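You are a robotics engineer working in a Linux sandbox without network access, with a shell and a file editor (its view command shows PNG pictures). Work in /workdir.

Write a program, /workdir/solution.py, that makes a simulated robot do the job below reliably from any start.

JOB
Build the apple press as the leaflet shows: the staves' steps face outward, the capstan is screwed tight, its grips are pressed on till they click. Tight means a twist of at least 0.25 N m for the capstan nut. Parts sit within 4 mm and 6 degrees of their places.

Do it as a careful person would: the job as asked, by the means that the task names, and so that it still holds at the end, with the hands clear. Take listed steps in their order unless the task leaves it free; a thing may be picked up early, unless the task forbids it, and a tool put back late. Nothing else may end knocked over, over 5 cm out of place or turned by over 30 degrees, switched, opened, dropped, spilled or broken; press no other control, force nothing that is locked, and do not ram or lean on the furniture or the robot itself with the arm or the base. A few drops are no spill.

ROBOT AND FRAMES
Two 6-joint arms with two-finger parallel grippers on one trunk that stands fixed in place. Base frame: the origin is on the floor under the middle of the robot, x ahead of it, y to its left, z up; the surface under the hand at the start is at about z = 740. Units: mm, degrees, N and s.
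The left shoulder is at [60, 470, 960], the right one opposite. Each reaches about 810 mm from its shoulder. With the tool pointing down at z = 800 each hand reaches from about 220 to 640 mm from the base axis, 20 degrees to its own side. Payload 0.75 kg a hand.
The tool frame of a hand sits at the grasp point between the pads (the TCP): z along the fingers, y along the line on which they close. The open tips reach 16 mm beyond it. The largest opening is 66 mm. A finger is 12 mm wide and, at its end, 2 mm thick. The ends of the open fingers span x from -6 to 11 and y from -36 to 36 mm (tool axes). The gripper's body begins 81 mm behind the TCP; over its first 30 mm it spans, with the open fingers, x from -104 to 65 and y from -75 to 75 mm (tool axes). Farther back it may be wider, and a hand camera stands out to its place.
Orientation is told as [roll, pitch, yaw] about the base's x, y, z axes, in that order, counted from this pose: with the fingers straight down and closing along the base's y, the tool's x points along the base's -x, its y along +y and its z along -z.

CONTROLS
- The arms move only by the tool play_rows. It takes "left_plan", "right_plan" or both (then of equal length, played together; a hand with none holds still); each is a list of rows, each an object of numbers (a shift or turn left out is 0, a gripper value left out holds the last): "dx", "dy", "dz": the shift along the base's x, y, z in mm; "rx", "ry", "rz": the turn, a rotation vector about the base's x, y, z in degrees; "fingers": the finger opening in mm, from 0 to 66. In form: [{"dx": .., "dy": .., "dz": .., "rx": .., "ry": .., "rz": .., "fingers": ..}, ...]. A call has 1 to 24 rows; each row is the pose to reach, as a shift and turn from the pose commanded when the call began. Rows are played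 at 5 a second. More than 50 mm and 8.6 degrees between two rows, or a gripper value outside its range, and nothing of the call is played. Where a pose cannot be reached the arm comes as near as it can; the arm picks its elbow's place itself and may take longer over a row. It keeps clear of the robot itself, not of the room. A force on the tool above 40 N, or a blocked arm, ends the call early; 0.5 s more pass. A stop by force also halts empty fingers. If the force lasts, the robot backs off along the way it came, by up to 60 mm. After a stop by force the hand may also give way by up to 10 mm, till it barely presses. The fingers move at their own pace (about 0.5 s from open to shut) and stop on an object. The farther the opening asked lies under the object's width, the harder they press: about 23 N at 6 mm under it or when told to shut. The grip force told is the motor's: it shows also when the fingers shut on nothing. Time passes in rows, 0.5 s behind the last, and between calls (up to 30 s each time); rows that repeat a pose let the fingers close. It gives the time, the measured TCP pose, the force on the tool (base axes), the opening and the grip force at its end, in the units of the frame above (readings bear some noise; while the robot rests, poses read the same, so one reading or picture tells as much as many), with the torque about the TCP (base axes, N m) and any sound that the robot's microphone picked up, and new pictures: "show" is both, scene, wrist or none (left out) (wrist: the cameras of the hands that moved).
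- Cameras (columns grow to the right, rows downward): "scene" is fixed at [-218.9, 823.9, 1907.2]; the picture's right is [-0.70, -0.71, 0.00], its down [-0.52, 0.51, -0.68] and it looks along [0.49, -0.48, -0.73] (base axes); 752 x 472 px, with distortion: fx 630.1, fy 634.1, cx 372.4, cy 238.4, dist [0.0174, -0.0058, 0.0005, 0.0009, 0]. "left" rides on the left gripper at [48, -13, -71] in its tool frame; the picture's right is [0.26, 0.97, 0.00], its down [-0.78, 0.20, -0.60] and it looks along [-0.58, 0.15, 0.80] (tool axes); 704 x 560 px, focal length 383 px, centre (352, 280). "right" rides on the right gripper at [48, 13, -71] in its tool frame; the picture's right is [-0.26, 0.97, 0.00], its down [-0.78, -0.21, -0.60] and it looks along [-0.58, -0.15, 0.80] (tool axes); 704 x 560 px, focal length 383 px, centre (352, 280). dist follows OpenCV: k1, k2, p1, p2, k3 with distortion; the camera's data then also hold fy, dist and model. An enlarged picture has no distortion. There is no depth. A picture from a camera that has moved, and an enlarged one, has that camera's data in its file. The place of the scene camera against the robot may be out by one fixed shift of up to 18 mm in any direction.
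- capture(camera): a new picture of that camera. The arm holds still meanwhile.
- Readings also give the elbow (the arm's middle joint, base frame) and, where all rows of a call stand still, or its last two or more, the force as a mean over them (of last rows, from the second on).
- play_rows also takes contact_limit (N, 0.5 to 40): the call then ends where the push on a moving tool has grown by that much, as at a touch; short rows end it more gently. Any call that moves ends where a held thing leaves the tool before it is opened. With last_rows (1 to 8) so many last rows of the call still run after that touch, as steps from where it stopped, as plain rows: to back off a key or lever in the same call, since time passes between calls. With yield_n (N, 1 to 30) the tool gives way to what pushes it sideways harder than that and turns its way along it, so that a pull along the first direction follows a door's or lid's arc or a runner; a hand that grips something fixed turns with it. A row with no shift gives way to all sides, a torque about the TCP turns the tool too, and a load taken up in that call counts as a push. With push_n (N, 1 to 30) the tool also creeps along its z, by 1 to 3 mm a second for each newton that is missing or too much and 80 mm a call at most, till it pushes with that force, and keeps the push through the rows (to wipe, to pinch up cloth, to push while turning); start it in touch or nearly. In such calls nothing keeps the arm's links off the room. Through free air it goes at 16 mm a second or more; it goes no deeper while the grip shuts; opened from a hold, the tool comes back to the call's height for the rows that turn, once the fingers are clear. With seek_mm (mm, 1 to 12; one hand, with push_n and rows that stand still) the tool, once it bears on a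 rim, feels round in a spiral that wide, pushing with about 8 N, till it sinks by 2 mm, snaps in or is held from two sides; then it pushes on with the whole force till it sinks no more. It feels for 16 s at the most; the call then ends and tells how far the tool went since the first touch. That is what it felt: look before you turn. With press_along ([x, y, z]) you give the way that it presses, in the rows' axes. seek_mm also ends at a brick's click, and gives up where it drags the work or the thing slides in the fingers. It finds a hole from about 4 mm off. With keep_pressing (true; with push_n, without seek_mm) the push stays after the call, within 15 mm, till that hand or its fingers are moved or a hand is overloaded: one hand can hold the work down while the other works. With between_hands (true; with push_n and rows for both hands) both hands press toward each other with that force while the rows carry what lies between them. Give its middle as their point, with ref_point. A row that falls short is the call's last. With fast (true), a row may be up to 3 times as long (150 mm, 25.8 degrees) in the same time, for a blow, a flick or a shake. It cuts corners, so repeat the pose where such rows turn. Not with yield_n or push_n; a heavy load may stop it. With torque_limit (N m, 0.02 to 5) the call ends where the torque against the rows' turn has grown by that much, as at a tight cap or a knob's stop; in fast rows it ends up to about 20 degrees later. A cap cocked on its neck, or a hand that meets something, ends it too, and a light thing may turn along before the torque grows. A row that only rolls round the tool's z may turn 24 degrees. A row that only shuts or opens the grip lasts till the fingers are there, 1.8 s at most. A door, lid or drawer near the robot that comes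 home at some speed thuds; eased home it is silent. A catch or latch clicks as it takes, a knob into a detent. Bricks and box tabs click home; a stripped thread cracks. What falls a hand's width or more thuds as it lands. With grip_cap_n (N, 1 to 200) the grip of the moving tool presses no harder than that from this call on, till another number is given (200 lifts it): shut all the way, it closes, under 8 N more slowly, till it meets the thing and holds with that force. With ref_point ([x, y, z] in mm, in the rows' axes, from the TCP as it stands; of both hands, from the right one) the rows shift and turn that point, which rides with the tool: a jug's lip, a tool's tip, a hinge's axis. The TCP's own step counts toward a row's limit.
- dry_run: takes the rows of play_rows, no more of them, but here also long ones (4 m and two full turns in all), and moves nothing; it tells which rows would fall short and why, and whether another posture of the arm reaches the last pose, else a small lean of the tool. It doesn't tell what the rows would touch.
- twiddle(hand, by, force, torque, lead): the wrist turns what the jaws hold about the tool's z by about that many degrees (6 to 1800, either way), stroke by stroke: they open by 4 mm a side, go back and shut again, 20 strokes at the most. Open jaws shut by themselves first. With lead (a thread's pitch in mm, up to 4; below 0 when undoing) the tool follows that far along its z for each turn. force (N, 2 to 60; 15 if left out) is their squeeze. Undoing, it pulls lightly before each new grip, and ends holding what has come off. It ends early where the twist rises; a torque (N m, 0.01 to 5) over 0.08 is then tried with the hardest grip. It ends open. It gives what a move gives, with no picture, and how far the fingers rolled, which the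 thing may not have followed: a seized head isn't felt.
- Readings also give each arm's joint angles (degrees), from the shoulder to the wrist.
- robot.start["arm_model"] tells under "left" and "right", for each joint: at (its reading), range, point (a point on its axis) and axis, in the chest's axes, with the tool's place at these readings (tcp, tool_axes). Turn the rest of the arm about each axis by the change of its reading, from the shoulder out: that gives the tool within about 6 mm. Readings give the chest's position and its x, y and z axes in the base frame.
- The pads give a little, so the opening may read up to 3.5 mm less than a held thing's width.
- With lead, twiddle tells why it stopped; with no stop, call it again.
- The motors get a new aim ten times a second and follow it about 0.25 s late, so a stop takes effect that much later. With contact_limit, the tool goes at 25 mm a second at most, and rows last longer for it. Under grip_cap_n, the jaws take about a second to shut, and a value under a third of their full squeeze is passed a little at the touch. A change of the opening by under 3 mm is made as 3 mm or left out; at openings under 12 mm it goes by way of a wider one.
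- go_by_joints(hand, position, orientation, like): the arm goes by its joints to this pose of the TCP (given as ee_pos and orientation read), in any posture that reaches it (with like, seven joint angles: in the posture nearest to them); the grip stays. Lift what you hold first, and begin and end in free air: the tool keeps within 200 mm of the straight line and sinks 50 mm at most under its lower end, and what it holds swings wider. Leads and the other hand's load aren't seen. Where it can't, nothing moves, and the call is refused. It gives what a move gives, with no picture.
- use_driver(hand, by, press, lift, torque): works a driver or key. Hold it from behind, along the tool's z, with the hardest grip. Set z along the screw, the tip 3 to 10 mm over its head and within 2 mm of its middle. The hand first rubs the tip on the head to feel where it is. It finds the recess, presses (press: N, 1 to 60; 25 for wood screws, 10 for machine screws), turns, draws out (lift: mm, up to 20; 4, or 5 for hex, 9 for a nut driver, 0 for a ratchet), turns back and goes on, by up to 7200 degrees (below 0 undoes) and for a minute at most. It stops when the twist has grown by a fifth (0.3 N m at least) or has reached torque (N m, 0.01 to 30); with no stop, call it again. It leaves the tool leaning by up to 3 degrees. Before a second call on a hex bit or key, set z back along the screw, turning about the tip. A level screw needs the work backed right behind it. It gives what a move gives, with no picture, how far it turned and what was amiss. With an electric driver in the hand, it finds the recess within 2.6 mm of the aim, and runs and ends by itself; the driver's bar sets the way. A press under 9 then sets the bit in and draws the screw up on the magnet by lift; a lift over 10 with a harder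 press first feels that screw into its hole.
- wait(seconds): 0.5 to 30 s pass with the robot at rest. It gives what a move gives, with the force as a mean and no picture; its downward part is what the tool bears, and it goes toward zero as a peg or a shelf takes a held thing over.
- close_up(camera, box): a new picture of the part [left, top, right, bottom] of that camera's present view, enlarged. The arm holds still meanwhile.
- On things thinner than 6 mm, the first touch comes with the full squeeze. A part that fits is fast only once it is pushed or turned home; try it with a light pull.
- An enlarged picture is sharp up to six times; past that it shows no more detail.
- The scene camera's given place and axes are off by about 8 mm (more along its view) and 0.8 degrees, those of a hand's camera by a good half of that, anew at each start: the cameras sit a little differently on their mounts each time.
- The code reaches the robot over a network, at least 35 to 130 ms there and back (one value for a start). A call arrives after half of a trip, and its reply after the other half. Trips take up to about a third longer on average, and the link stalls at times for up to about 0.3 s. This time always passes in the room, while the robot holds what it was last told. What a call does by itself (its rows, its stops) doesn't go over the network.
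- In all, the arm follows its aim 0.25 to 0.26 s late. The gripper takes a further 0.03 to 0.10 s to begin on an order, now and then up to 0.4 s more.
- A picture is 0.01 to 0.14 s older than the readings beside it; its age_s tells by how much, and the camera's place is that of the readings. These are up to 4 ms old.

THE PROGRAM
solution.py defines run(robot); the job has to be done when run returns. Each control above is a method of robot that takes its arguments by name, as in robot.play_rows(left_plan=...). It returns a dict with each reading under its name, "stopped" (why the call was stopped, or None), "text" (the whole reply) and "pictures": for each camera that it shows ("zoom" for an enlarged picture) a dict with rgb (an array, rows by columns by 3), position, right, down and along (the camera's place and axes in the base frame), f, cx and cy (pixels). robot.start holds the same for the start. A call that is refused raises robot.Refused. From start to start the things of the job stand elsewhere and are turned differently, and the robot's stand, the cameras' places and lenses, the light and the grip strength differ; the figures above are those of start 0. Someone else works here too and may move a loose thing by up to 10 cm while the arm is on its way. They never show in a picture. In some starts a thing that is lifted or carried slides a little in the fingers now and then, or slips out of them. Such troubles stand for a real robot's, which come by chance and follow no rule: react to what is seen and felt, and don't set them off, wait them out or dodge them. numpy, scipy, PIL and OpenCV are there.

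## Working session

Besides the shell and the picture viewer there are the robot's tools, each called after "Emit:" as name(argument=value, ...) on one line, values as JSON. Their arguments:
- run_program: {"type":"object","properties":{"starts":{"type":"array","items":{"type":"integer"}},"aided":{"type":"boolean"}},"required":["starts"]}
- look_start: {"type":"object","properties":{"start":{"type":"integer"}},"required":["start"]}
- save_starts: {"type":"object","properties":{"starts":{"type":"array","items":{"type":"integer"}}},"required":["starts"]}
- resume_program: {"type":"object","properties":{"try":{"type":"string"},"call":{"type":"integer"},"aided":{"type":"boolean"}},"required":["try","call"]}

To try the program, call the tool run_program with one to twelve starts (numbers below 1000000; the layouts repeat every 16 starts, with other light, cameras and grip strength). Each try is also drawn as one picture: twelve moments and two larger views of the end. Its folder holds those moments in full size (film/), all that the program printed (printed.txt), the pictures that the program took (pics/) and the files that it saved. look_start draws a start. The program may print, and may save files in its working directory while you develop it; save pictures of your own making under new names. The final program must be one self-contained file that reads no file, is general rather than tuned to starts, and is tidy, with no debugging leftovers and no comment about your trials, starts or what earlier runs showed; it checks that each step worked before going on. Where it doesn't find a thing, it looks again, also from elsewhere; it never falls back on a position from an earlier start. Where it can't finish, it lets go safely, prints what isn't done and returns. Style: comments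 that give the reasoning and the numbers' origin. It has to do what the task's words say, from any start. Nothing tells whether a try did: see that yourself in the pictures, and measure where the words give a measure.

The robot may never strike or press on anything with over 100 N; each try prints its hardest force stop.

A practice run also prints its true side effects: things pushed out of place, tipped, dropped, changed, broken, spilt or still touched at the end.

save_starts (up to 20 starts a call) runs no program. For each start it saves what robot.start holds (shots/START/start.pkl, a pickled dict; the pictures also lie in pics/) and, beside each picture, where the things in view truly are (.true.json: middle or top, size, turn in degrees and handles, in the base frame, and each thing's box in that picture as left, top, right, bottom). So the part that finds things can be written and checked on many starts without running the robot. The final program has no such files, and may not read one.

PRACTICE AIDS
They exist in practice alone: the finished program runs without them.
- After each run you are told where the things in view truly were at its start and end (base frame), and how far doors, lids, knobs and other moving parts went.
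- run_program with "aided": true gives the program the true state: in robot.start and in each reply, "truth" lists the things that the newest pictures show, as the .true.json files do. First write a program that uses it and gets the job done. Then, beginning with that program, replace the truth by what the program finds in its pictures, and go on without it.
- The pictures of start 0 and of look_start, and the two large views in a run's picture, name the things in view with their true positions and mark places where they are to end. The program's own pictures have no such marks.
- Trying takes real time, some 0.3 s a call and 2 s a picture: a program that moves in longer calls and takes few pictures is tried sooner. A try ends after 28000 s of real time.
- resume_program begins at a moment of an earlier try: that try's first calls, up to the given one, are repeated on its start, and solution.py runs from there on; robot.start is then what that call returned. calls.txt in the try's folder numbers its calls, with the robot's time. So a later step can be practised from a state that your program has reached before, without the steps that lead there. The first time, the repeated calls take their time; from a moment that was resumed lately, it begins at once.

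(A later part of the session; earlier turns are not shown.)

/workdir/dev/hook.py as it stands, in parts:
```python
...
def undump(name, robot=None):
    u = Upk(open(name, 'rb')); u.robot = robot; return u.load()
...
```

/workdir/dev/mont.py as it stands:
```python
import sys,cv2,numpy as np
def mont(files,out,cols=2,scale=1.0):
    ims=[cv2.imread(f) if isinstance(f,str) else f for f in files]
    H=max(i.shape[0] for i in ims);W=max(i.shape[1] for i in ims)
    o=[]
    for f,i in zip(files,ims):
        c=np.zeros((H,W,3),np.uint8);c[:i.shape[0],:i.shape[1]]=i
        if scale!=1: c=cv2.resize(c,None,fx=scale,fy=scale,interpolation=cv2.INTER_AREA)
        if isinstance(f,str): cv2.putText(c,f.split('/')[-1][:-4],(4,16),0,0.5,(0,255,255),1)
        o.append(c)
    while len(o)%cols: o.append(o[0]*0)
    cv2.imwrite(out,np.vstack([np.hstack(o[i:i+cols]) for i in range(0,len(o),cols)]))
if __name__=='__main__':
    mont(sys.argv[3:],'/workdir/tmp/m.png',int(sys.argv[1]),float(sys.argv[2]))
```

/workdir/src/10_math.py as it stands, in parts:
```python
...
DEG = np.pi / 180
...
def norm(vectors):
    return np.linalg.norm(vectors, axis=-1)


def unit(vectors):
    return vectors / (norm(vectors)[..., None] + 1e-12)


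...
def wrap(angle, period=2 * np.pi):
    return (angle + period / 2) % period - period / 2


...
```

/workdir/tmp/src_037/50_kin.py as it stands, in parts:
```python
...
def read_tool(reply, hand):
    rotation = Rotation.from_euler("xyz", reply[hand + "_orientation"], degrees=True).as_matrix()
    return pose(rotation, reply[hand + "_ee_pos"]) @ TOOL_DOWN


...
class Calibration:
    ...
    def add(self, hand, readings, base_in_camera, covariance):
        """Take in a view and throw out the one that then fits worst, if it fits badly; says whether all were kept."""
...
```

```bash
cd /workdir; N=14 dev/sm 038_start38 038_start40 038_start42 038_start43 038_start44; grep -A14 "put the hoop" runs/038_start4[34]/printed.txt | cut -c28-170
```

```text
#### 038_start38
== #0 t=0 cpu=1 look over the table (21)
    observe changed [('pressing board', [484.0, -386.0, 739.0]), ('strainer plate', [338.0, -223.0, 737.0]), ('basket hoop', [542.0, 309.0, 739.0]), ('capstan nut', [598.
== #64 t=182 cpu=23 bring the parts within reach (20)
  #64 SHOVE capstan grip [ 713. -253.  752.] ('right', np.float64(7.4), array([-30.,  30.]), 'hand')
  #71 SEARCH capstan grip (110, 220) [ 683. -223.  752.]
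     plaus 0.70  0.64/612 3 [ 706. -227.  752.] [-1.   -0.    0.01]
     plaus 0.70  0.64/613 3 [ 706. -227.  751.] [-1.   -0.    0.01]
  #80 SEARCHED True [ 706.2 -227.   751.6] [-1.   -0.    0.01] cpu 34
== #106 t=319 cpu=38 put the pressing board on the spindle (18)
Trying to put the pressing board on the spindle: the pressing board has moved.
checkpoint 111 trouble
== #111 t=331 cpu=39 put the pressing board on the spindle (18)
    observe changed [('basket hoop', [542.0, 309.0, 739.0]), ('capstan nut', [598.0, -169.0, 739.0]), ('spacer block', [354.0, -2.0, 740.0]), ('spacer block', [491.0, -25
Trying to put the pressing board on the spindle: things round the pressing board aren't where they were.
#### 038_start40
== #0 t=0 cpu=1 look over the table (21)
    observe changed [('pressing board', [419.0, -437.0, 740.0]), ('strainer plate', [386.0, -230.0, 739.0]), ('basket hoop', [610.0, 282.0, 739.0]), ('capstan nut', [669.
== #73 t=215 cpu=23 bring the parts within reach (20)
  #73 SHOVE capstan grip [ 650. -156.  753.] ('right', np.float64(9.2), array([  -0., -118.]), 'stave')
Trying to bring the parts within reach: the right arm finds no free way.
checkpoint 82 trouble
== #92 t=289 cpu=32 bring the parts within reach (20)
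  #92 SHOVE capstan grip [ 650. -156.  753.] ('right', np.float64(9.3), array([  -0., -118.]), 'stave')
  #120 SEARCH capstan grip (110, 220) [ 650. -274.  753.]
     plaus 0.65  0.59/579 3 [ 625. -259.  751.] [-1.    0.    0.03]
     plaus 0.65  0.59/568 3 [ 625. -259.  751.] [-1.   -0.    0.04]
  #132 SEARCHED True [ 624.9 -259.   751.4] [-1.    0.    0.03] cpu 42
== #240 t=648 cpu=55 stand a stave in a slot (14)
  #240 plan stave left RELAY>[ 376. -178.] [0. 0. 1.] 5.5 w 11 at [443. 199. 745.] lean 50/50
#### 038_start42
== #0 t=0 cpu=1 look over the table (21)
    observe changed [('pressing board', [402.0, -336.0, 741.0]), ('strainer plate', [304.0, 29.0, 739.0]), ('basket hoop', [578.0, 323.0, 740.0]), ('capstan nut', [565.0,
== #141 t=398 cpu=30 put the spacer block on the spindle (16)
  #141 plan spacer block right RELAY>[291.   1.] [0. 0. 1.] 3.3 w 52 at [ 336. -222.  742.] lean 20/20
== #186 t=506 cpu=35 put the thrust collar on the spindle (15)
  #186 plan thrust collar right RELAY>[281.   6.] [0. 0. 1.] 8.5 w 38 at [578.   9. 741.] lean 40/40
== #451 t=1102 cpu=72 put the capstan nut on the spindle (5)
Trying to put the capstan nut on the spindle: the right fingers closed to 15 mm, not 8.
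checkpoint 465 trouble
== #465 t=1136 cpu=74 put the capstan nut on the spindle (5)
  #465 SEARCH capstan nut (110, 220) [ 565. -102.  756.]
     plaus 0.55  0.49/1036 3 [ 568. -101.  740.] [-0.01  0.04  1.  ]
     plaus 0.57  0.51/1027 3 [ 565. -104.  742.] [ 0.   -0.01  1.  ]
  #474 SEARCHED True [ 565.4 -103.6  742.5] [ 0.   -0.01  1.  ] cpu 78
#### 038_start43
== #0 t=0 cpu=1 look over the table (21)
    observe changed [('pressing board', [717.0, -360.0, 739.0]), ('strainer plate', [349.0, -262.0, 738.0]), ('basket hoop', [687.0, 354.0, 740.0]), ('capstan nut', [557.
== #68 t=208 cpu=23 bring the parts within reach (20)
  #68 SHOVE thrust collar [634.  45. 744.] ('left', np.float64(10.7), array([-83., -83.]), 'stave')
  #95 SEARCH thrust collar (110, 220) [551. -39. 744.]
     plaus 0.71  0.65/378 3 [560. -34. 739.] [-0.04  0.01  1.  ]
  #108 SEARCHED True [560.3 -34.  739.3] [-0.04  0.01  1.  ] cpu 34
== #108 t=344 cpu=34 put the strainer plate on the spindle (19)
Trying to put the strainer plate on the spindle: the right arm finds no free way.
checkpoint 132 trouble
== #132 t=413 cpu=39 put the strainer plate on the spindle (19)
  #132 SEARCH strainer plate (110, 220) [481.  97. 799.]
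     plaus 0.65  0.60/514 3 [481.  96. 791.] [-0.01 -0.    1.  ]
     plaus 0.64  0.59/512 3 [481.  96. 790.] [-0.01 -0.02  1.  ]
#### 038_start44
== #0 t=0 cpu=1 look over the table (21)
    observe changed [('pressing board', [376.0, -372.0, 740.0]), ('strainer plate', [383.0, -16.0, 739.0]), ('basket hoop', [601.0, 416.0, 739.0]), ('capstan nut', [597.0
== #209 t=576 cpu=43 stand a stave in a slot (13)
  #209 plan stave left RELAY>[366. -34.] [0. 0. 1.] 3.8 w 11 at [481. 264. 746.] lean 20/20
== #417 t=1074 cpu=77 put the capstan nut on the spindle (5)
Trying to put the capstan nut on the spindle: the capstan nut can't be made out in the fingers.
checkpoint 432 trouble
== #441 t=1142 cpu=80 put the capstan nut on the spindle (5)
    observe changed [('capstan grip', [577.0, -98.0, 752.0]), ('capstan grip', [485.0, -215.0, 752.0]), ('capstan nut', [421.0, -333.0, 739.0])] missing {}
Trying to put the capstan nut on the spindle: things round the capstan nut aren't where they were.
checkpoint 443 trouble
== #443 t=1147 cpu=82 put the capstan nut on the spindle (5)
    observe changed [('capstan grip', [577.0, -98.0, 752.0]), ('capstan nut', [420.0, -332.0, 739.0])] missing {'capstan grip': 1}
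Trying to put the capstan nut on the spindle: things round the capstan nut aren't where they were.
t:== #501 t=1326 cpu=109 put the hoop on the staves (6)
t-  #501 plan basket hoop left final 2.0 w 4 at [687. 354. 740.] lean 0/0
t-     fit <genexpr> basket hoop 0.68/233 [-0.5  0.8 -1.6] [0.  0.1 0. ]
t-     fit approach basket hoop 0.80/119 [0.2 0.2 0.2] [0.  0.1 0.1]
t-    #514 taken gap 3.5
t-     fit check_hold basket hoop 0.88/78 [-0.1  0.4 -3.1] [ 1.3  1.4 -0. ]
t-     fit sight_base base 0.58/97 [ 0.  -0.2  0.1] [ 0.   0.1 -0. ]
t-     fit check_hold basket hoop 0.89/79 [-0.   0.1 -0.4] [ 0.4 -0.1 -0. ]
t-     fit sight_base base 0.59/100 [ 0.3 -0.2  0.2] [0.  0.1 0. ]
t-    #526 down [-0.  -0.9  9.9] gap 3.5
t-     fit refit basket hoop 0.80/120 [-0.4 -0.9 -0.5] [ 0.2  0.2 -0.2]
t-     refit True [-0.4 -0.9 88.5] yaw -45.2 [ 0.2 -0.2]
t-checkpoint 529 
t-== #529 t=1384 cpu=112 put the capstan nut on the spindle (5)
t-  #529 plan capstan nut right final 1.7 w 8 at [557. -93. 740.] lean 60/60

t:== #390 t=1022 cpu=74 put the hoop on the staves (6)
t-  #390 plan basket hoop left final 2.1 w 4 at [601. 416. 739.] lean 20/20
t-     fit <genexpr> basket hoop 0.81/317 [ 1.  -0.7  2.2] [ 0.  -0.  -0.1]
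t-     fit approach basket hoop 0.88/138 [-0.5  0.1  0. ] [0.  0.1 0.1]
t-    #402 taken gap 3.3
t-     fit check_hold basket hoop 0.95/63 [-0.3  0.1 -2.7] [1.5 0.1 0.3]
t-     fit sight_base base 0.77/67 [ 0.4 -0.1  0.7] [0.  0.1 0. ]
t-     fit check_hold basket hoop 0.94/63 [ 0.   0.  -0.1] [ 0.2 -0.1  0.1]
t-     fit sight_base base 0.71/68 [ 0.5 -0.2  0.9] [0.  0.1 0. ]
t-     settle [-1.1  0.5 -4.3]
t-    #414 down [-0.8 -0.4  5.9] gap 3.7
t-     fit refit basket hoop 0.90/134 [0.2 0.9 0.3] [-0.1 -0.1  0.1]
t-     refit True [ 0.2  0.9 89.3] yaw -44.9 [-0.1  0.1]
t-checkpoint 417 
t-== #417 t=1074 cpu=77 put the capstan nut on the spindle (5)
```

```bash
cd /workdir; cat > dev/tr.py <<'E'
"""dev/x tr.py run name [lo hi]: true track of a thing, printed where it changes"""
from lib import *
run,name=sys.argv[1:3]; lo,hi=(map(int,sys.argv[3:5]) if len(sys.argv)>3 else (0,9999))
last=set()
for e in undump(f'/workdir/runs/{run}/log.pkl'):
    if not lo<=e['n']<=hi: continue
    for t in e['r'].get('truth',[]) or []:
        if name in t['name']:
            k=(tuple(np.round(t['centre']).astype(int).tolist()),round(t['yaw']),round(t.get('tilt',0)))
            if not any(norm(np.subtract(k[0],o[0]))<1.5 and abs(k[1]-o[1])<3 and abs(k[2]-o[2])<2 for o in last): print(e['n'],e['name'],k); last.add(k)
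E
dev/x tr.py 038_start43 hoop; dev/x tr.py 038_start44 hoop
```

```text
1 go_by_joints ((691, 357, 748), -126, 0)
514 play_rows ((689, 356, 775), -127, 2)
515 play_rows ((621, 246, 965), -152, 6)
516 play_rows ((484, 101, 918), 180, 3)
518 play_rows ((485, 101, 914), 180, 1)
520 play_rows ((484, 100, 910), 180, 0)
521 play_rows ((484, 101, 908), 180, 1)
525 play_rows ((485, 100, 899), 180, 0)
527 play_rows ((484, 99, 889), 180, 0)
552 play_rows ((488, 93, 889), 180, 0)
1 go_by_joints ((606, 409, 748), 126, 0)
402 play_rows ((604, 410, 776), 126, 2)
403 play_rows ((602, 127, 937), 64, 4)
404 play_rows ((533, 52, 917), 46, 2)
406 play_rows ((535, 52, 913), 45, 1)
408 play_rows ((535, 51, 907), 45, 1)
412 play_rows ((533, 52, 906), 45, 1)
413 play_rows ((533, 52, 893), 45, 1)
414 play_rows ((534, 51, 895), 45, 1)
415 play_rows ((534, 51, 889), 45, 0)
431 play_rows ((532, 57, 889), 45, 0)
```

```bash
cd /workdir; grep -A28 "^== #529" runs/038_start43/printed.txt | cut -c1-170; grep -A60 "^== #417" runs/038_start44/printed.txt | cut -c1-170; dev/x tr.py 038_start43 nut 528 560; dev/x tr.py 038_start44 nut 417 445
```

```text
== #529 t=1384 cpu=112 put the capstan nut on the spindle (5)
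  #529 plan capstan nut right final 1.7 w 8 at [557. -93. 740.] lean 60/60
     fit <genexpr> capstan nut 0.81/294 [-0.3  0.2 -0.5] [-0.1 -0.3 -0.1]
     fit approach capstan nut 0.80/265 [ 0.2  0.1 -0.1] [ 0.  -0.1 -0. ]
    #544 taken gap 7.4
     fit check_hold capstan nut 0.14/72 [-0.4  0.7  2.7] [ 0.7  0.5 -0.2]
     fit check_hold capstan nut 0.30/164 [ -0.4 -28.6 -32.1] [-41.5   1.2  -0.7]
     fit check_hold capstan nut 0.35/158 [  3.7 -33.2 -28. ] [-35.2  -0.2  -3.6]
Trying to put the capstan nut on the spindle: the capstan nut can't be made out in the fingers.
checkpoint 549 trouble
  #552 play_rows stopped in row 18 (right hand): the held thing left the tool; the commanded pose is now the measured one []
Trying to put the capstan nut on the spindle: the right arm was stopped: stopped in row 18 (right hand): the held thing left the tool; the commanded pose is now the measu
checkpoint 552 trouble
== #554 t=1454 cpu=115 put the capstan nut on the spindle (5)
  #554 SEARCH capstan nut (110, 220) [557. -76. 923.]
     plaus 0.80  0.74/999 3 [ 653. -258.  739.] [-0.   -0.01  1.  ]
     plaus 0.79  0.73/995 3 [ 653. -258.  739.] [-0.   -0.01  1.  ]
     plaus 0.80  0.74/995 3 [ 653. -258.  739.] [-0.01 -0.    1.  ]
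  #585 SEARCHED True [ 653.  -258.3  739.1] [-0.   -0.01  1.  ] cpu 123
  #585 plan capstan nut right final 1.3 w 8 at [ 653. -258.  739.] lean 50/50
     fit <genexpr> capstan nut 0.77/301 [0.3 0.3 0.8] [-0.1 -0.1 -0.1]
     fit approach capstan nut 0.77/256 [-0.1  0.  -0.3] [-0.  -0.  -0.1]
    #594 taken gap 7.4
     fit check_hold capstan nut 0.61/73 [-2.8 -1.3 -6.4] [-6.   1.4  2.3]
     fit sight_base base 0.17/45 [-0.1 -0.  -0.1] [ 0. -0. -0.]
     fit check_hold capstan nut 0.63/83 [ 0.1 -0.  -0.3] [-0.6 -0.4  0. ]
     fit sight_base base 0.21/39 [-0.1  0.1  0.2] [-0. -0. -0.]
    #607 down [-0.6  1.6 -0.4] gap 7.4
     fit refit capstan nut 0.71/282 [-0.6  0.4 -1.5] [-0.3 -0.4  0.1]
== #417 t=1074 cpu=77 put the capstan nut on the spindle (5)
  #417 plan capstan nut right final 1.5 w 8 at [ 597. -213.  740.] lean 50/50
     fit <genexpr> capstan nut 0.74/260 [-0.4 -0.  -0.1] [ 0.4  0.1 -0.3]
     fit approach capstan nut 0.75/305 [ 0.1  0.2 -0.2] [ 0.  -0.   0.2]
    #428 taken gap 7.4
     fit check_hold capstan nut 0.28/174 [-0.6  2.2  4.2] [0.3 0.3 2.1]
     fit check_hold capstan nut 0.40/176 [-8.1  3.5  5.5] [-1.1  5.8  5.4]
     fit check_hold capstan nut 0.37/142 [-8.6 -0.4  5.2] [-1.4  8.4  1.5]
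Trying to put the capstan nut on the spindle: the capstan nut can't be made out in the fingers.
checkpoint 432 trouble
     fit check_hold capstan nut 0.18/210 [-0.3  1.1 -1. ] [ 4.1  0.8 -0.1]
     fit check_hold capstan nut 0.21/209 [-0.3  0.  -1.1] [ 4.8  0.7 -0.5]
     fit check_hold capstan nut 0.46/39 [ 0.9 -2.9 24.3] [-11.   -2.    0.7]
== #441 t=1142 cpu=80 put the capstan nut on the spindle (5)
  #441 plan capstan nut right final 1.0 w 8 at [ 521. -361.  740.] lean 40/40
     fit <genexpr> capstan nut 0.77/182 [ 0.9  0.2 -1.3] [-0.2  0.1 -5.5]
    observe changed [('capstan grip', [577.0, -98.0, 752.0]), ('capstan grip', [485.0, -215.0, 752.0]), ('capstan nut', [421.0, -333.0, 739.0])] missing {}
Trying to put the capstan nut on the spindle: things round the capstan nut aren't where they were.
checkpoint 443 trouble
== #443 t=1147 cpu=82 put the capstan nut on the spindle (5)
  #443 plan capstan nut right final 1.6 w 8 at [ 421. -333.  739.] lean 60/60
     fit <genexpr> capstan nut 0.75/195 [-0.8  1.1  0.4] [ 0.3  0.1 -0.3]
    observe changed [('capstan grip', [577.0, -98.0, 752.0]), ('capstan nut', [420.0, -332.0, 739.0])] missing {'capstan grip': 1}
Trying to put the capstan nut on the spindle: things round the capstan nut aren't where they were.
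checkpoint 447 trouble
== #448 t=1167 cpu=85 put the capstan nut on the spindle (5)
  #448 plan capstan nut right final 1.3 w 8 at [ 420. -332.  739.] lean 40/40
     fit <genexpr> capstan nut 0.73/279 [ 0.5 -1.5 -0.4] [-0.1  0.   0.4]
     fit approach capstan nut 0.77/320 [-0.3  0.2 -0. ] [-0.1 -0.1 -0.1]
    #460 taken gap 7.4
     fit check_hold capstan nut 0.68/183 [ 0.3 -0.8  0.4] [ 1.7 -0.4 -2.3]
     fit sight_base base 0.21/47 [-0.1 -0.2 -0.2] [0. 0. 0.]
     fit check_hold capstan nut 0.70/177 [ 0.   0.1 -0. ] [ 0.2 -0.  -0.1]
     fit sight_base base 0.18/48 [-0.  -0.1 -0.2] [0. 0. 0.]
     settle [-1.7 -0.6 -4. ]
    #473 down [-0.   1.3 -1.1] gap 7.4
     fit refit capstan nut 0.73/320 [ 0.6  0.5 -1.9] [-0.6 -0.3 -2.4]
     refit True [  0.6   0.5 112.1] yaw 177.6 [-0.3  0.6]
     fit fit_any_way capstan nut 0.73/318 [ 0.2  0.1 -0.1] [-0.1 -0.1 -0.1]
     fit fit_any_way capstan nut 0.40/238 [-0.7 -0.6 -5.2] [-0.7 -0.7 -1. ]
checkpoint 476 
== #476 t=1228 cpu=88 screw the capstan nut tight (4)
     fit refit capstan nut 0.74/100 [ 0.2 -0.2  1.5] [ 0.5 -0.2 -5.7]
     refit True [  0.2  -0.2 115.1] yaw -74.2 [-0.2 -0.5]
     fit refit capstan nut 0.76/106 [ 0.2 -0.1  0.1] [ 0.6 -0.2 -0.7]
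     refit True [  0.2  -0.1 114.4] yaw -67.7 [-0.3 -0.6]
     fit refit capstan nut 0.75/100 [ 0.2 -0.1 -0.1] [ 0.7 -0.2 -0.4]
     refit True [  0.2  -0.1 113.3] yaw -68.5 [-0.2 -0.7]
     fit refit capstan nut 0.74/102 [ 0.3 -0.  -0.1] [ 0.6  0.  -1. ]
     refit True [  0.3  -0.1 112.4] yaw -67.5 [ 0.  -0.6]
     fit refit capstan nut 0.77/111 [ 0.  -0.3  0. ] [ 0.7 -0.3 -0.6]
     refit True [ -0.   -0.3 111.5] yaw -71.1 [-0.3 -0.7]
     fit refit capstan nut 0.73/93 [ 0.1 -0.1  0.2] [ 0.4 -0.3  0.2]
     refit True [  0.1  -0.1 110.8] yaw -66.6 [-0.3 -0.4]
     settle [ 1.3 -1.   0.6]
     fit refit capstan nut 0.75/105 [ 0.2 -0.2  1.7] [ 0.6 -0.2 -0.7]
     refit True [  0.2  -0.2 111.5] yaw -69.0 [-0.3 -0.6]
     fit refit capstan nut 0.75/91 [ 0.  -0.  -1.8] [ 0.6 -0.2  3.4]
     refit True [  0.   -0.  108.8] yaw -66.2 [-0.2 -0.6]
     fit refit capstan nut 0.77/106 [ 0.1 -0.2  0.1] [ 0.8 -0.2 -3.6]
     refit True [  0.   -0.2 108. ] yaw -72.6 [-0.2 -0.8]
528 play_rows ((562, -90, 757), 166, 0)
543 play_rows ((561, -88, 758), 167, 4)
544 play_rows ((555, -88, 769), 168, 17)
545 play_rows ((585, -113, 848), 167, 48)
546 play_rows ((539, -18, 1012), -149, 54)
547 play_rows ((492, 67, 918), -134, 44)
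548 play_rows ((494, 74, 912), -135, 41)
551 play_rows ((493, 72, 940), -136, 41)
552 play_rows ((652, -260, 760), -42, 6)
553 go_by_joints ((658, -254, 757), -43, 0)
417 capture ((594, -219, 757), 109, 0)
427 play_rows ((595, -220, 759), 107, 7)
428 play_rows ((595, -227, 768), 108, 17)
429 play_rows ((608, -187, 896), 76, 65)
430 play_rows ((587, -103, 929), 38, 58)
431 play_rows ((511, -30, 902), -46, 62)
434 play_rows ((509, -19, 922), -35, 64)
435 play_rows ((438, -319, 773), -138, 40)
436 play_rows ((421, -343, 764), -147, 29)
438 play_rows ((418, -338, 758), -158, 5)
439 play_rows ((419, -336, 758), -161, 4)
440 play_rows ((418, -336, 757), -161, 0)
```

View /workdir/runs/038_start43/film.png

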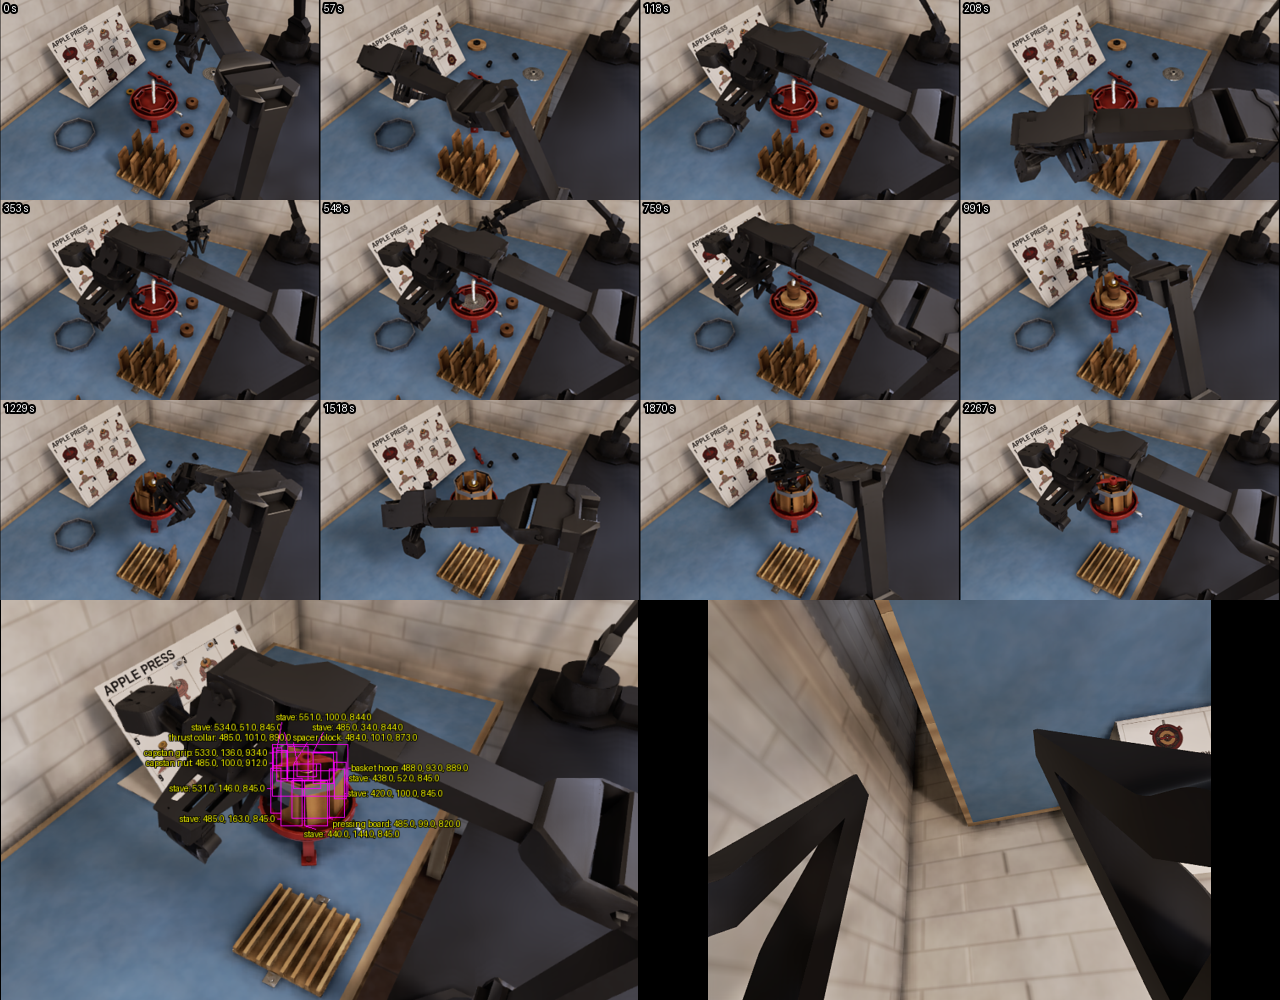

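```bash
cd /workdir; cat > /tmp/e.py <<'E'
from lib import *
import re
for f in sorted(glob.glob('/workdir/runs/03[3-8]*/log.pkl')):
    txt=open(f.replace('log.pkl','printed.txt')).read()
    L={e['n']:e for e in undump(f)}
    for m in re.finditer(r'plan capstan nut (\w+) .*?w (\d+).*?lean (\d+).*?\n(?:     .*\n)*?    #(\d+) taken gap (\S+)',txt):
        h,w,lean,n=m[1],m[2],m[3],int(m[4])
        def nut(k): return [t for t in (L.get(k,{'r':{}})['r'].get('truth') or []) if t['name']=='capstan nut']
        if not nut(n-2): print(f[14:25],n,w,lean,'no truth'); continue
        T=read_tool(L[n-1]['r'],h); y=T[:3,1]; b=wrap(np.arctan2(y[1],y[0])-nut(n-2)[0]['yaw']*DEG,np.pi)/DEG
        d=np.array(nut(n-2)[0]['centre'])-T[:3,3]
        print(f[14:25],n,'w',w,'lean',lean,'line-bar %.0f'%b,'nut ahead %.0f'%(unit(T[:2,2])@d[:2]),'grip',L[n-1]['r'][h+'_grasp_force'],'tilts',[round(nut(k)[0]['tilt']) for k in range(n-2,n+8) if nut(k)])
E
dev/x /tmp/e.py; sed -n '/^== #106/,/^== #1[3-9]/p' runs/038_start38/printed.txt | cut -c1-200; dev/x tr.py 038_start38 board 0 135
```

```text
035_start1/ 433 w 8 lean 40 line-bar 69 nut ahead 49 grip 30.2 tilts [0, 0, 1, 7, 5, 2, 2, 1, 1, 1]
038_start38 512 w 8 lean 20 line-bar 87 nut ahead 58 grip 32.6 tilts [0, 0, 9, 13, 14, 14, 0, 0, 0, 0]
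038_start40 526 w 8 lean 30 line-bar 90 nut ahead 57 grip 32.8 tilts [0, 0, 11, 14, 11, 11, 5, 0, 0, 0]
038_start42 483 w 8 lean 50 line-bar 85 nut ahead 73 grip 32.1 tilts [0, 0, 2, 18, 9, 6, 6, 4, 4, 2]
038_start43 544 w 8 lean 60 line-bar -63 nut ahead 74 grip 30.8 tilts [0, 4, 17, 48, 54, 44, 41, 41, 41, 41]
038_start43 594 w 8 lean 50 line-bar -62 nut ahead 66 grip 31.0 tilts [0, 0, 1, 26, 25, 7, 7, 2, 2, 1]
038_start44 428 w 8 lean 50 line-bar 57 nut ahead 60 grip 26.6 tilts [0, 7, 17, 65, 58, 62, 62, 62, 64, 40]
038_start44 460 w 8 lean 40 line-bar -34 nut ahead 34 grip 27.1 tilts [1, 2, 1, 23, 2, 2, 2, 1, 1, 1]
038_start45 610 w 8 lean 20 line-bar -88 nut ahead 60 grip 32.9 tilts [0, 0, 3, 6, 3, 3, 1, 1, 1, 0]
== #106 t=319 cpu=38 put the pressing board on the spindle (18)
  #106 plan pressing board right final 1.7 w 40 at [ 484. -386.  739.] lean 30/30
     fit <genexpr> pressing board 0.75/289 [ 0.3 -0.2  0. ] [-0.  0.  0.]
     fit approach pressing board 0.02/256 [-0.   0.1 -0.2] [ 0. -0. -0.]
Trying to put the pressing board on the spindle: the pressing board has moved.
checkpoint 111 trouble
== #111 t=331 cpu=39 put the pressing board on the spindle (18)
  #111 plan pressing board right final 1.5 w 40 at [ 484. -386.  739.] lean 30/30
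     fit <genexpr> pressing board 0.91/163 [-3.4  1.  -1. ] [0.1 0.1 0. ]
    observe changed [('basket hoop', [542.0, 309.0, 739.0]), ('capstan nut', [598.0, -169.0, 739.0]), ('spacer block', [354.0, -2.0, 740.0]), ('spacer block', [491.0, -256.0, 740.0]), ('thrust collar'
Trying to put the pressing board on the spindle: things round the pressing board aren't where they were.
checkpoint 114 trouble
== #114 t=341 cpu=40 put the pressing board on the spindle (18)
  #114 plan pressing board right final 1.3 w 40 at [ 410. -435.  739.] lean 40/40
     fit <genexpr> pressing board 0.76/266 [-0.1 -0.9 -0.2] [ 0.   0.1 -0. ]
     fit approach pressing board 0.74/249 [0.1 0.1 0.2] [-0.  0. -0.]
    #124 taken gap 38.7
     fit check_hold pressing board 0.80/238 [ 0.1 -1.2  1.1] [ 0.1 -0.3 -0.2]
     fit sight_base base 0.37/38 [-0.2 -0.   0. ] [ 0. -0. -0.]
    #131 down [-1.9  0.   0.6] gap 37.8
     fit refit pressing board 0.78/223 [-1.   0.3  0.4] [-0.2 -0.6  0. ]
     refit True [-1.   0.3 14.4] yaw -45.0 [-0.6  0.2]
     fit fit_any_way pressing board 0.76/227 [-0.  -0.   0.1] [0.6 0.6 0. ]
     fit fit_any_way pressing board 0.50/161 [-0.1 -2.2 -0.9] [-3.2 -0.6 -0. ]
checkpoint 134 
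== #134 t=393 cpu=42 put the spacer block on the spindle (17)
1 go_by_joints ((488, -385, 754), 179, 0)
110 play_rows ((414, -435, 754), 178, 0)
124 play_rows ((416, -436, 789), 178, 0)
125 play_rows ((584, -213, 985), 136, 18)
126 play_rows ((486, -52, 943), 128, 1)
128 play_rows ((486, -51, 928), 129, 1)
130 play_rows ((486, -50, 913), 128, 1)
131 play_rows ((485, -50, 820), 128, 0)
```

```bash
cd /workdir; W=150 N=60 dev/sm 038_start41 038_start45 038_start47 | grep -v "observe changed\|^checkpoint"
```

```text
#### 038_start41
== #0 t=0 cpu=1 look over the table (21)
== #62 t=181 cpu=24 bring the parts within reach (20)
  #62 SHOVE capstan nut [673.  80. 756.] ('left', np.float64(8.7), array([-30., -72.]), 'stave')
  #87 SEARCH capstan nut (110, 220) [643.   8. 756.]
     plaus 0.69  0.63/988 3 [666.  56. 738.] [-0.01 -0.02  1.  ]
     plaus 0.69  0.63/989 3 [666.  55. 738.] [-0.   -0.02  1.  ]
     plaus 0.69  0.63/985 3 [665.  56. 738.] [-0.01 -0.02  1.  ]
  #109 SEARCHED True [665.5  55.7 738.3] [-0.01 -0.02  1.  ] cpu 34
  #109 SHOVE capstan nut [666.  56. 755.] ('left', np.float64(28.3), array([16., 40.]), 'stave')
  #133 SEARCH capstan nut (110, 220) [682.  96. 755.]
     plaus 0.83  0.77/965 3 [678.  82. 740.] [-0.01  0.01  1.  ]
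     plaus 0.83  0.77/962 3 [678.  82. 740.] [-0.01  0.    1.  ]
  #143 SEARCHED True [677.7  81.9 740.1] [-0.01  0.    1.  ] cpu 41
  #143 SHOVE capstan nut [678.  82. 757.] ('left', np.float64(28.3), array([-30., -30.]), 'stave')
  #168 SEARCH capstan nut (110, 220) [647.  51. 757.]
     plaus 0.79  0.73/1025 3 [657.  60. 739.] [-0.    0.01  1.  ]
  #187 SEARCHED True [657.4  60.2 739.3] [-0.    0.01  1.  ] cpu 51
  #187 SHOVE capstan nut [657.  60. 756.] ('left', np.float64(28.9), array([30., 30.]), 'stave')
  #215 SEARCH capstan nut (110, 220) [688.  90. 756.]
     plaus 0.68  0.62/1008 3 [682.  83. 739.] [-0.    0.02  1.  ]
  #231 SEARCHED True [681.5  82.7 738.9] [-0.    0.02  1.  ] cpu 57
  #231 SHOVE capstan nut [681.  82. 756.] ('left', np.float64(28.3), array([-30., -30.]), 'stave')
  #256 SHOVE capstan grip [598.  57. 752.] ('left', np.float64(8.1), array([-83., -83.]), 'stave')
  #281 SEARCH capstan grip (110, 220) [515. -26. 752.]
     plaus 0.74  0.69/487 3 [509.  -1. 751.] [-1.    0.    0.03]
     plaus 0.73  0.69/481 3 [509.  -1. 751.] [-1.   -0.    0.02]
     plaus 0.71  0.66/480 3 [508.  -1. 751.] [-1.   -0.    0.01]
  #293 SEARCHED True [508.7  -1.  751. ] [-1.    0.    0.03] cpu 76
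== #368 t=1086 cpu=87 put the spacer block on the spindle (16)
  #368 plan spacer block right RELAY>[342.   6.] [0. 0. 1.] 3.4 w 52 at [ 639. -331.  739.] lean 20/20
== #554 t=1518 cpu=114 stand a stave in a slot (9)
Trying to stand a stave in a slot: the left arm finds no free way.
== #572 t=1564 cpu=119 stand a stave in a slot (9)
Trying to stand a stave in a slot: the left arm finds no free way.
== #588 t=1600 cpu=124 stand a stave in a slot (9)
Trying to stand a stave in a slot: things round the stave aren't where they were.
== #592 t=1614 cpu=126 stand a stave in a slot (9)
Trying to stand a stave in a slot: the left arm finds no free way.
== #609 t=1657 cpu=132 stand a stave in a slot (9)
Trying to stand a stave in a slot: the left arm finds no free way.
== #627 t=1704 cpu=138 stand a stave in a slot (9)
Trying to stand a stave in a slot: the left arm finds no free way.
== #645 t=1741 cpu=142 stand a stave in a slot (9)
Trying to stand a stave in a slot: the left arm finds no free way.
== #662 t=1778 cpu=147 stand a stave in a slot (9)
Trying to stand a stave in a slot: the left arm finds no free way.
== #701 t=1866 cpu=156 stand a stave in a slot (8)
Trying to stand a stave in a slot: the left arm finds no free way.
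== #751 t=1972 cpu=166 stand a stave in a slot (7)
#### 038_start45
== #0 t=0 cpu=1 look over the table (21)
== #61 t=183 cpu=22 bring the parts within reach (20)
  #61 SHOVE capstan grip [ 732. -319.  753.] ('right', np.float64(7.5), array([ -0., -78.]), 'hand')
  #68 SEARCH capstan grip (110, 220) [ 732. -397.  753.]
     plaus 0.82  0.76/396 3 [ 761. -317.  750.] [-1.   -0.    0.07]
     plaus 0.50  0.48/406 3 [ 766. -320.  744.] [-0.97 -0.    0.23]
  #78 SEARCHED True [ 761.1 -317.3  749.6] [-1.   -0.    0.07] cpu 34
  #78 SHOVE capstan grip [ 753. -336.  751.] ('right', np.float64(9.9), array([ -0., -78.]), 'stave')
Trying to bring the parts within reach: the right arm finds no free way.
== #97 t=314 cpu=48 bring the parts within reach (20)
  #97 SHOVE capstan grip [ 753. -336.  751.] ('right', np.float64(9.8), array([ -0., -43.]), 'stave')
Trying to bring the parts within reach: the right arm finds no free way.
== #118 t=377 cpu=62 bring the parts within reach (20)
  #118 SHOVE capstan grip [ 753. -336.  751.] ('right', np.float64(10.0), array([ -0., -78.]), 'stave')
  #144 SEARCH capstan grip (110, 220) [ 753. -414.  751.]
     plaus 0.58  0.52/527 3 [ 760. -381.  753.] [-0.99  0.   -0.14]
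     plaus 0.55  0.49/533 3 [ 758. -381.  756.] [-0.99 -0.   -0.14]
  #154 SEARCHED True [ 759.5 -380.7  752.8] [-0.99  0.   -0.14] cpu 75
== #241 t=698 cpu=85 put the thrust collar on the spindle (15)
  #251 play_rows stopped in row 9 (right hand): the held thing left the tool; the commanded pose is now the measured one []
Trying to put the thrust collar on the spindle: the right arm was stopped: stopped in row 9 (right hand): the held thing left the tool; the commanded 
== #253 t=723 cpu=86 put the thrust collar on the spindle (15)
  #253 SEARCH thrust collar (110, 220) [ 596. -104.  860.]
     plaus 0.71  0.65/374 3 [ 592. -114.  740.] [-0.04 -0.01  1.  ]
     plaus 0.71  0.65/374 3 [ 593. -114.  739.] [-0.01  0.01  1.  ]
  #268 SEARCHED True [ 593.  -113.9  739.5] [-0.01  0.01  1.  ] cpu 89
  #268 SHOVE thrust collar [ 593. -114.  744.] ('right', np.float64(8.1), array([-30., -72.]), 'stave')
  #291 SEARCH thrust collar (110, 220) [ 563. -186.  744.]
     plaus 0.81  0.75/377 3 [ 569. -177.  739.] [-0.02  0.    1.  ]
  #302 SEARCHED True [ 568.8 -176.9  739.3] [-0.02  0.    1.  ] cpu 99
== #374 t=1042 cpu=110 stand a stave in a slot (12)
  #374 plan stave left RELAY>[ 314. -137.] [0. 0. 1.] 3.7 w 11 at [385. 161. 745.] lean 30/30
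== #418 t=1158 cpu=118 stand a stave in a slot (11)
  #418 plan stave left RELAY>[ 314. -137.] [0. 0. 1.] 3.7 w 11 at [431. 241. 745.] lean 30/30
== #534 t=1441 cpu=136 stand a stave in a slot (7)
  #534 plan stave right RELAY>[ 449. -302.] [0. 0. 1.] 3.7 w 11 at [ 342. -337.  760.] lean 30/60
== #625 t=1664 cpu=148 screw the capstan nut tight (4)
    #724 wind False
    #788 wind True
== #791 t=2048 cpu=153 put a grip on the capstan (3)
  #791 plan capstan grip right RELAY>[ 461. -337.] [-0.7 -0.7  0. ] 7.1 w 40 at [ 760. -381.  753.] lean 46/0
Trying to put a grip on the capstan: the right arm finds no free way.
== #791 t=2048 cpu=158 put a grip on the capstan (3)
  #791 plan capstan grip right RELAY>[ 477. -511.] [-0.7 -0.7  0. ] 7.0 w 40 at [ 760. -381.  753.] lean 41/5
Trying to put a grip on the capstan: the right arm finds no free way.
== #791 t=2048 cpu=163 put a grip on the capstan (3)
  #791 plan capstan grip right RELAY>[ 471. -571.] [-0.7 -0.7  0. ] 6.7 w 40 at [ 760. -381.  753.] lean 46/0
== #830 t=2155 cpu=171 press the grip on till it clicks (3)
  #836 play_rows None ['heard: snap']
== #837 t=2174 cpu=171 put a grip on the capstan (2)
  #837 plan capstan grip right RELAY>[ 472. -391.] [-0.9  0.5  0. ] 4.1 w 40 at [ 343. -403.  751.] lean 40/10
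  #864 play_rows stopped in row 6 (right hand): the held thing left the tool; the commanded pose is now the measured one []
Trying to put a grip on the capstan: the right arm was stopped: stopped in row 6 (right hand): the held thing left the tool; the commanded pose is now
#### 038_start47
== #0 t=0 cpu=1 look over the table (21)
== #153 t=426 cpu=33 put the spacer block on the spindle (16)
  #153 plan spacer block right RELAY>[330.   6.] [0. 0. 1.] 3.4 w 52 at [ 435. -353.  741.] lean 20/20
Trying to put the spacer block on the spindle: the spacer block has moved.
== #159 t=442 cpu=35 put the spacer block on the spindle (16)
  #159 plan spacer block right RELAY>[330.   6.] [0. 0. 1.] 3.2 w 52 at [ 435. -355.  740.] lean 20/20
Trying to put the spacer block on the spindle: things round the spacer block aren't where they were.
== #163 t=454 cpu=38 put the spacer block on the spindle (16)
  #163 plan spacer block right RELAY>[330.   6.] [0. 0. 1.] 3.3 w 52 at [ 339. -354.  740.] lean 20/20
== #201 t=546 cpu=43 put the thrust collar on the spindle (15)
  #201 plan thrust collar right RELAY>[321.  -4.] [0. 0. 1.] 9.3 w 38 at [637. -41. 741.] lean 50/50
== #328 t=847 cpu=62 stand a stave in a slot (10)
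Trying to stand a stave in a slot: the left arm finds no free way.
== #328 t=847 cpu=65 stand a stave in a slot (10)
Trying to stand a stave in a slot: the stave isn't seen in its place.
== #353 t=906 cpu=70 stand a stave in a slot (10)
  #353 SEARCH stave (110, 220) [528. 173. 845.]
     plaus 0.56  0.57/345 3 [527. 174. 791.] [ 0.01 -0.    1.  ]
     plaus 0.62  0.56/309 3 [526. 173. 896.] [ 0.01  0.   -1.  ]
     plaus 0.56  0.57/356 3 [527. 174. 791.] [ 0.01 -0.    1.  ]
  #364 SEARCHED True [526.3 173.2 896.3] [ 0.01  0.   -1.  ] cpu 76
  #364 plan stave left RELAY>[510. 570.] [1. 0. 0.] 34.7 w 40 at [526. 173. 896.] lean 70/20
Trying to stand a stave in a slot: things round the stave aren't where they were.
== #369 t=964 cpu=81 stand a stave in a slot (10)
  #369 plan stave left RELAY>[521. 590.] [-1.  0.  0.] 34.6 w 40 at [528. 173. 895.] lean 90/0
Trying to stand a stave in a slot: things round the stave aren't where they were.
== #371 t=973 cpu=86 stand a stave in a slot (10)
  #371 plan stave left RELAY>[399. 671.] [1. 0. 0.] 34.1 w 40 at [528. 173. 892.] lean 50/40
Trying to stand a stave in a slot: things round the stave aren't where they were.
== #374 t=988 cpu=92 stand a stave in a slot (10)
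  #374 plan stave left RELAY>[502. 583.] [-1.  0.  0.] 34.7 w 40 at [527. 174. 893.] lean 80/10
Trying to stand a stave in a slot: things round the stave aren't where they were.
== #378 t=1004 cpu=96 stand a stave in a slot (10)
  #378 plan stave left RELAY>[473. 682.] [1. 0. 0.] 33.6 w 40 at [527. 172. 895.] lean 49/40
Trying to stand a stave in a slot: things round the stave aren't where they were.
== #398 t=1065 cpu=104 stand a stave in a slot (10)
  #398 SEARCH stave (110, 220) [429. 397. 799.]
     plaus 0.43  0.43/458 3 [428. 396. 744.] [0.02 0.01 1.  ]
     plaus 0.45  0.44/461 3 [428. 396. 746.] [0.01 0.01 1.  ]
     plaus 0.35  0.37/770 5 [428. 396. 745.] [0.01 0.01 1.  ]
     plaus 0.34  0.35/808 5 [428. 396. 748.] [0.02 0.02 1.  ]
  #418 SEARCHED False False False cpu 117
Trying to stand a stave in a slot: things round the stave aren't where they were.
== #421 t=1138 cpu=118 stand a stave in a slot (10)
  #421 SEARCH stave (110, 220) [383. 397. 799.]
     plaus 0.52  0.49/383 3 [383. 396. 746.] [0.01 0.01 1.  ]
     plaus 0.50  0.47/354 3 [384. 396. 743.] [-0.01  0.    1.  ]
     plaus 0.28  0.30/473 3 [365. 391. 754.] [0.22 0.08 0.97]
```

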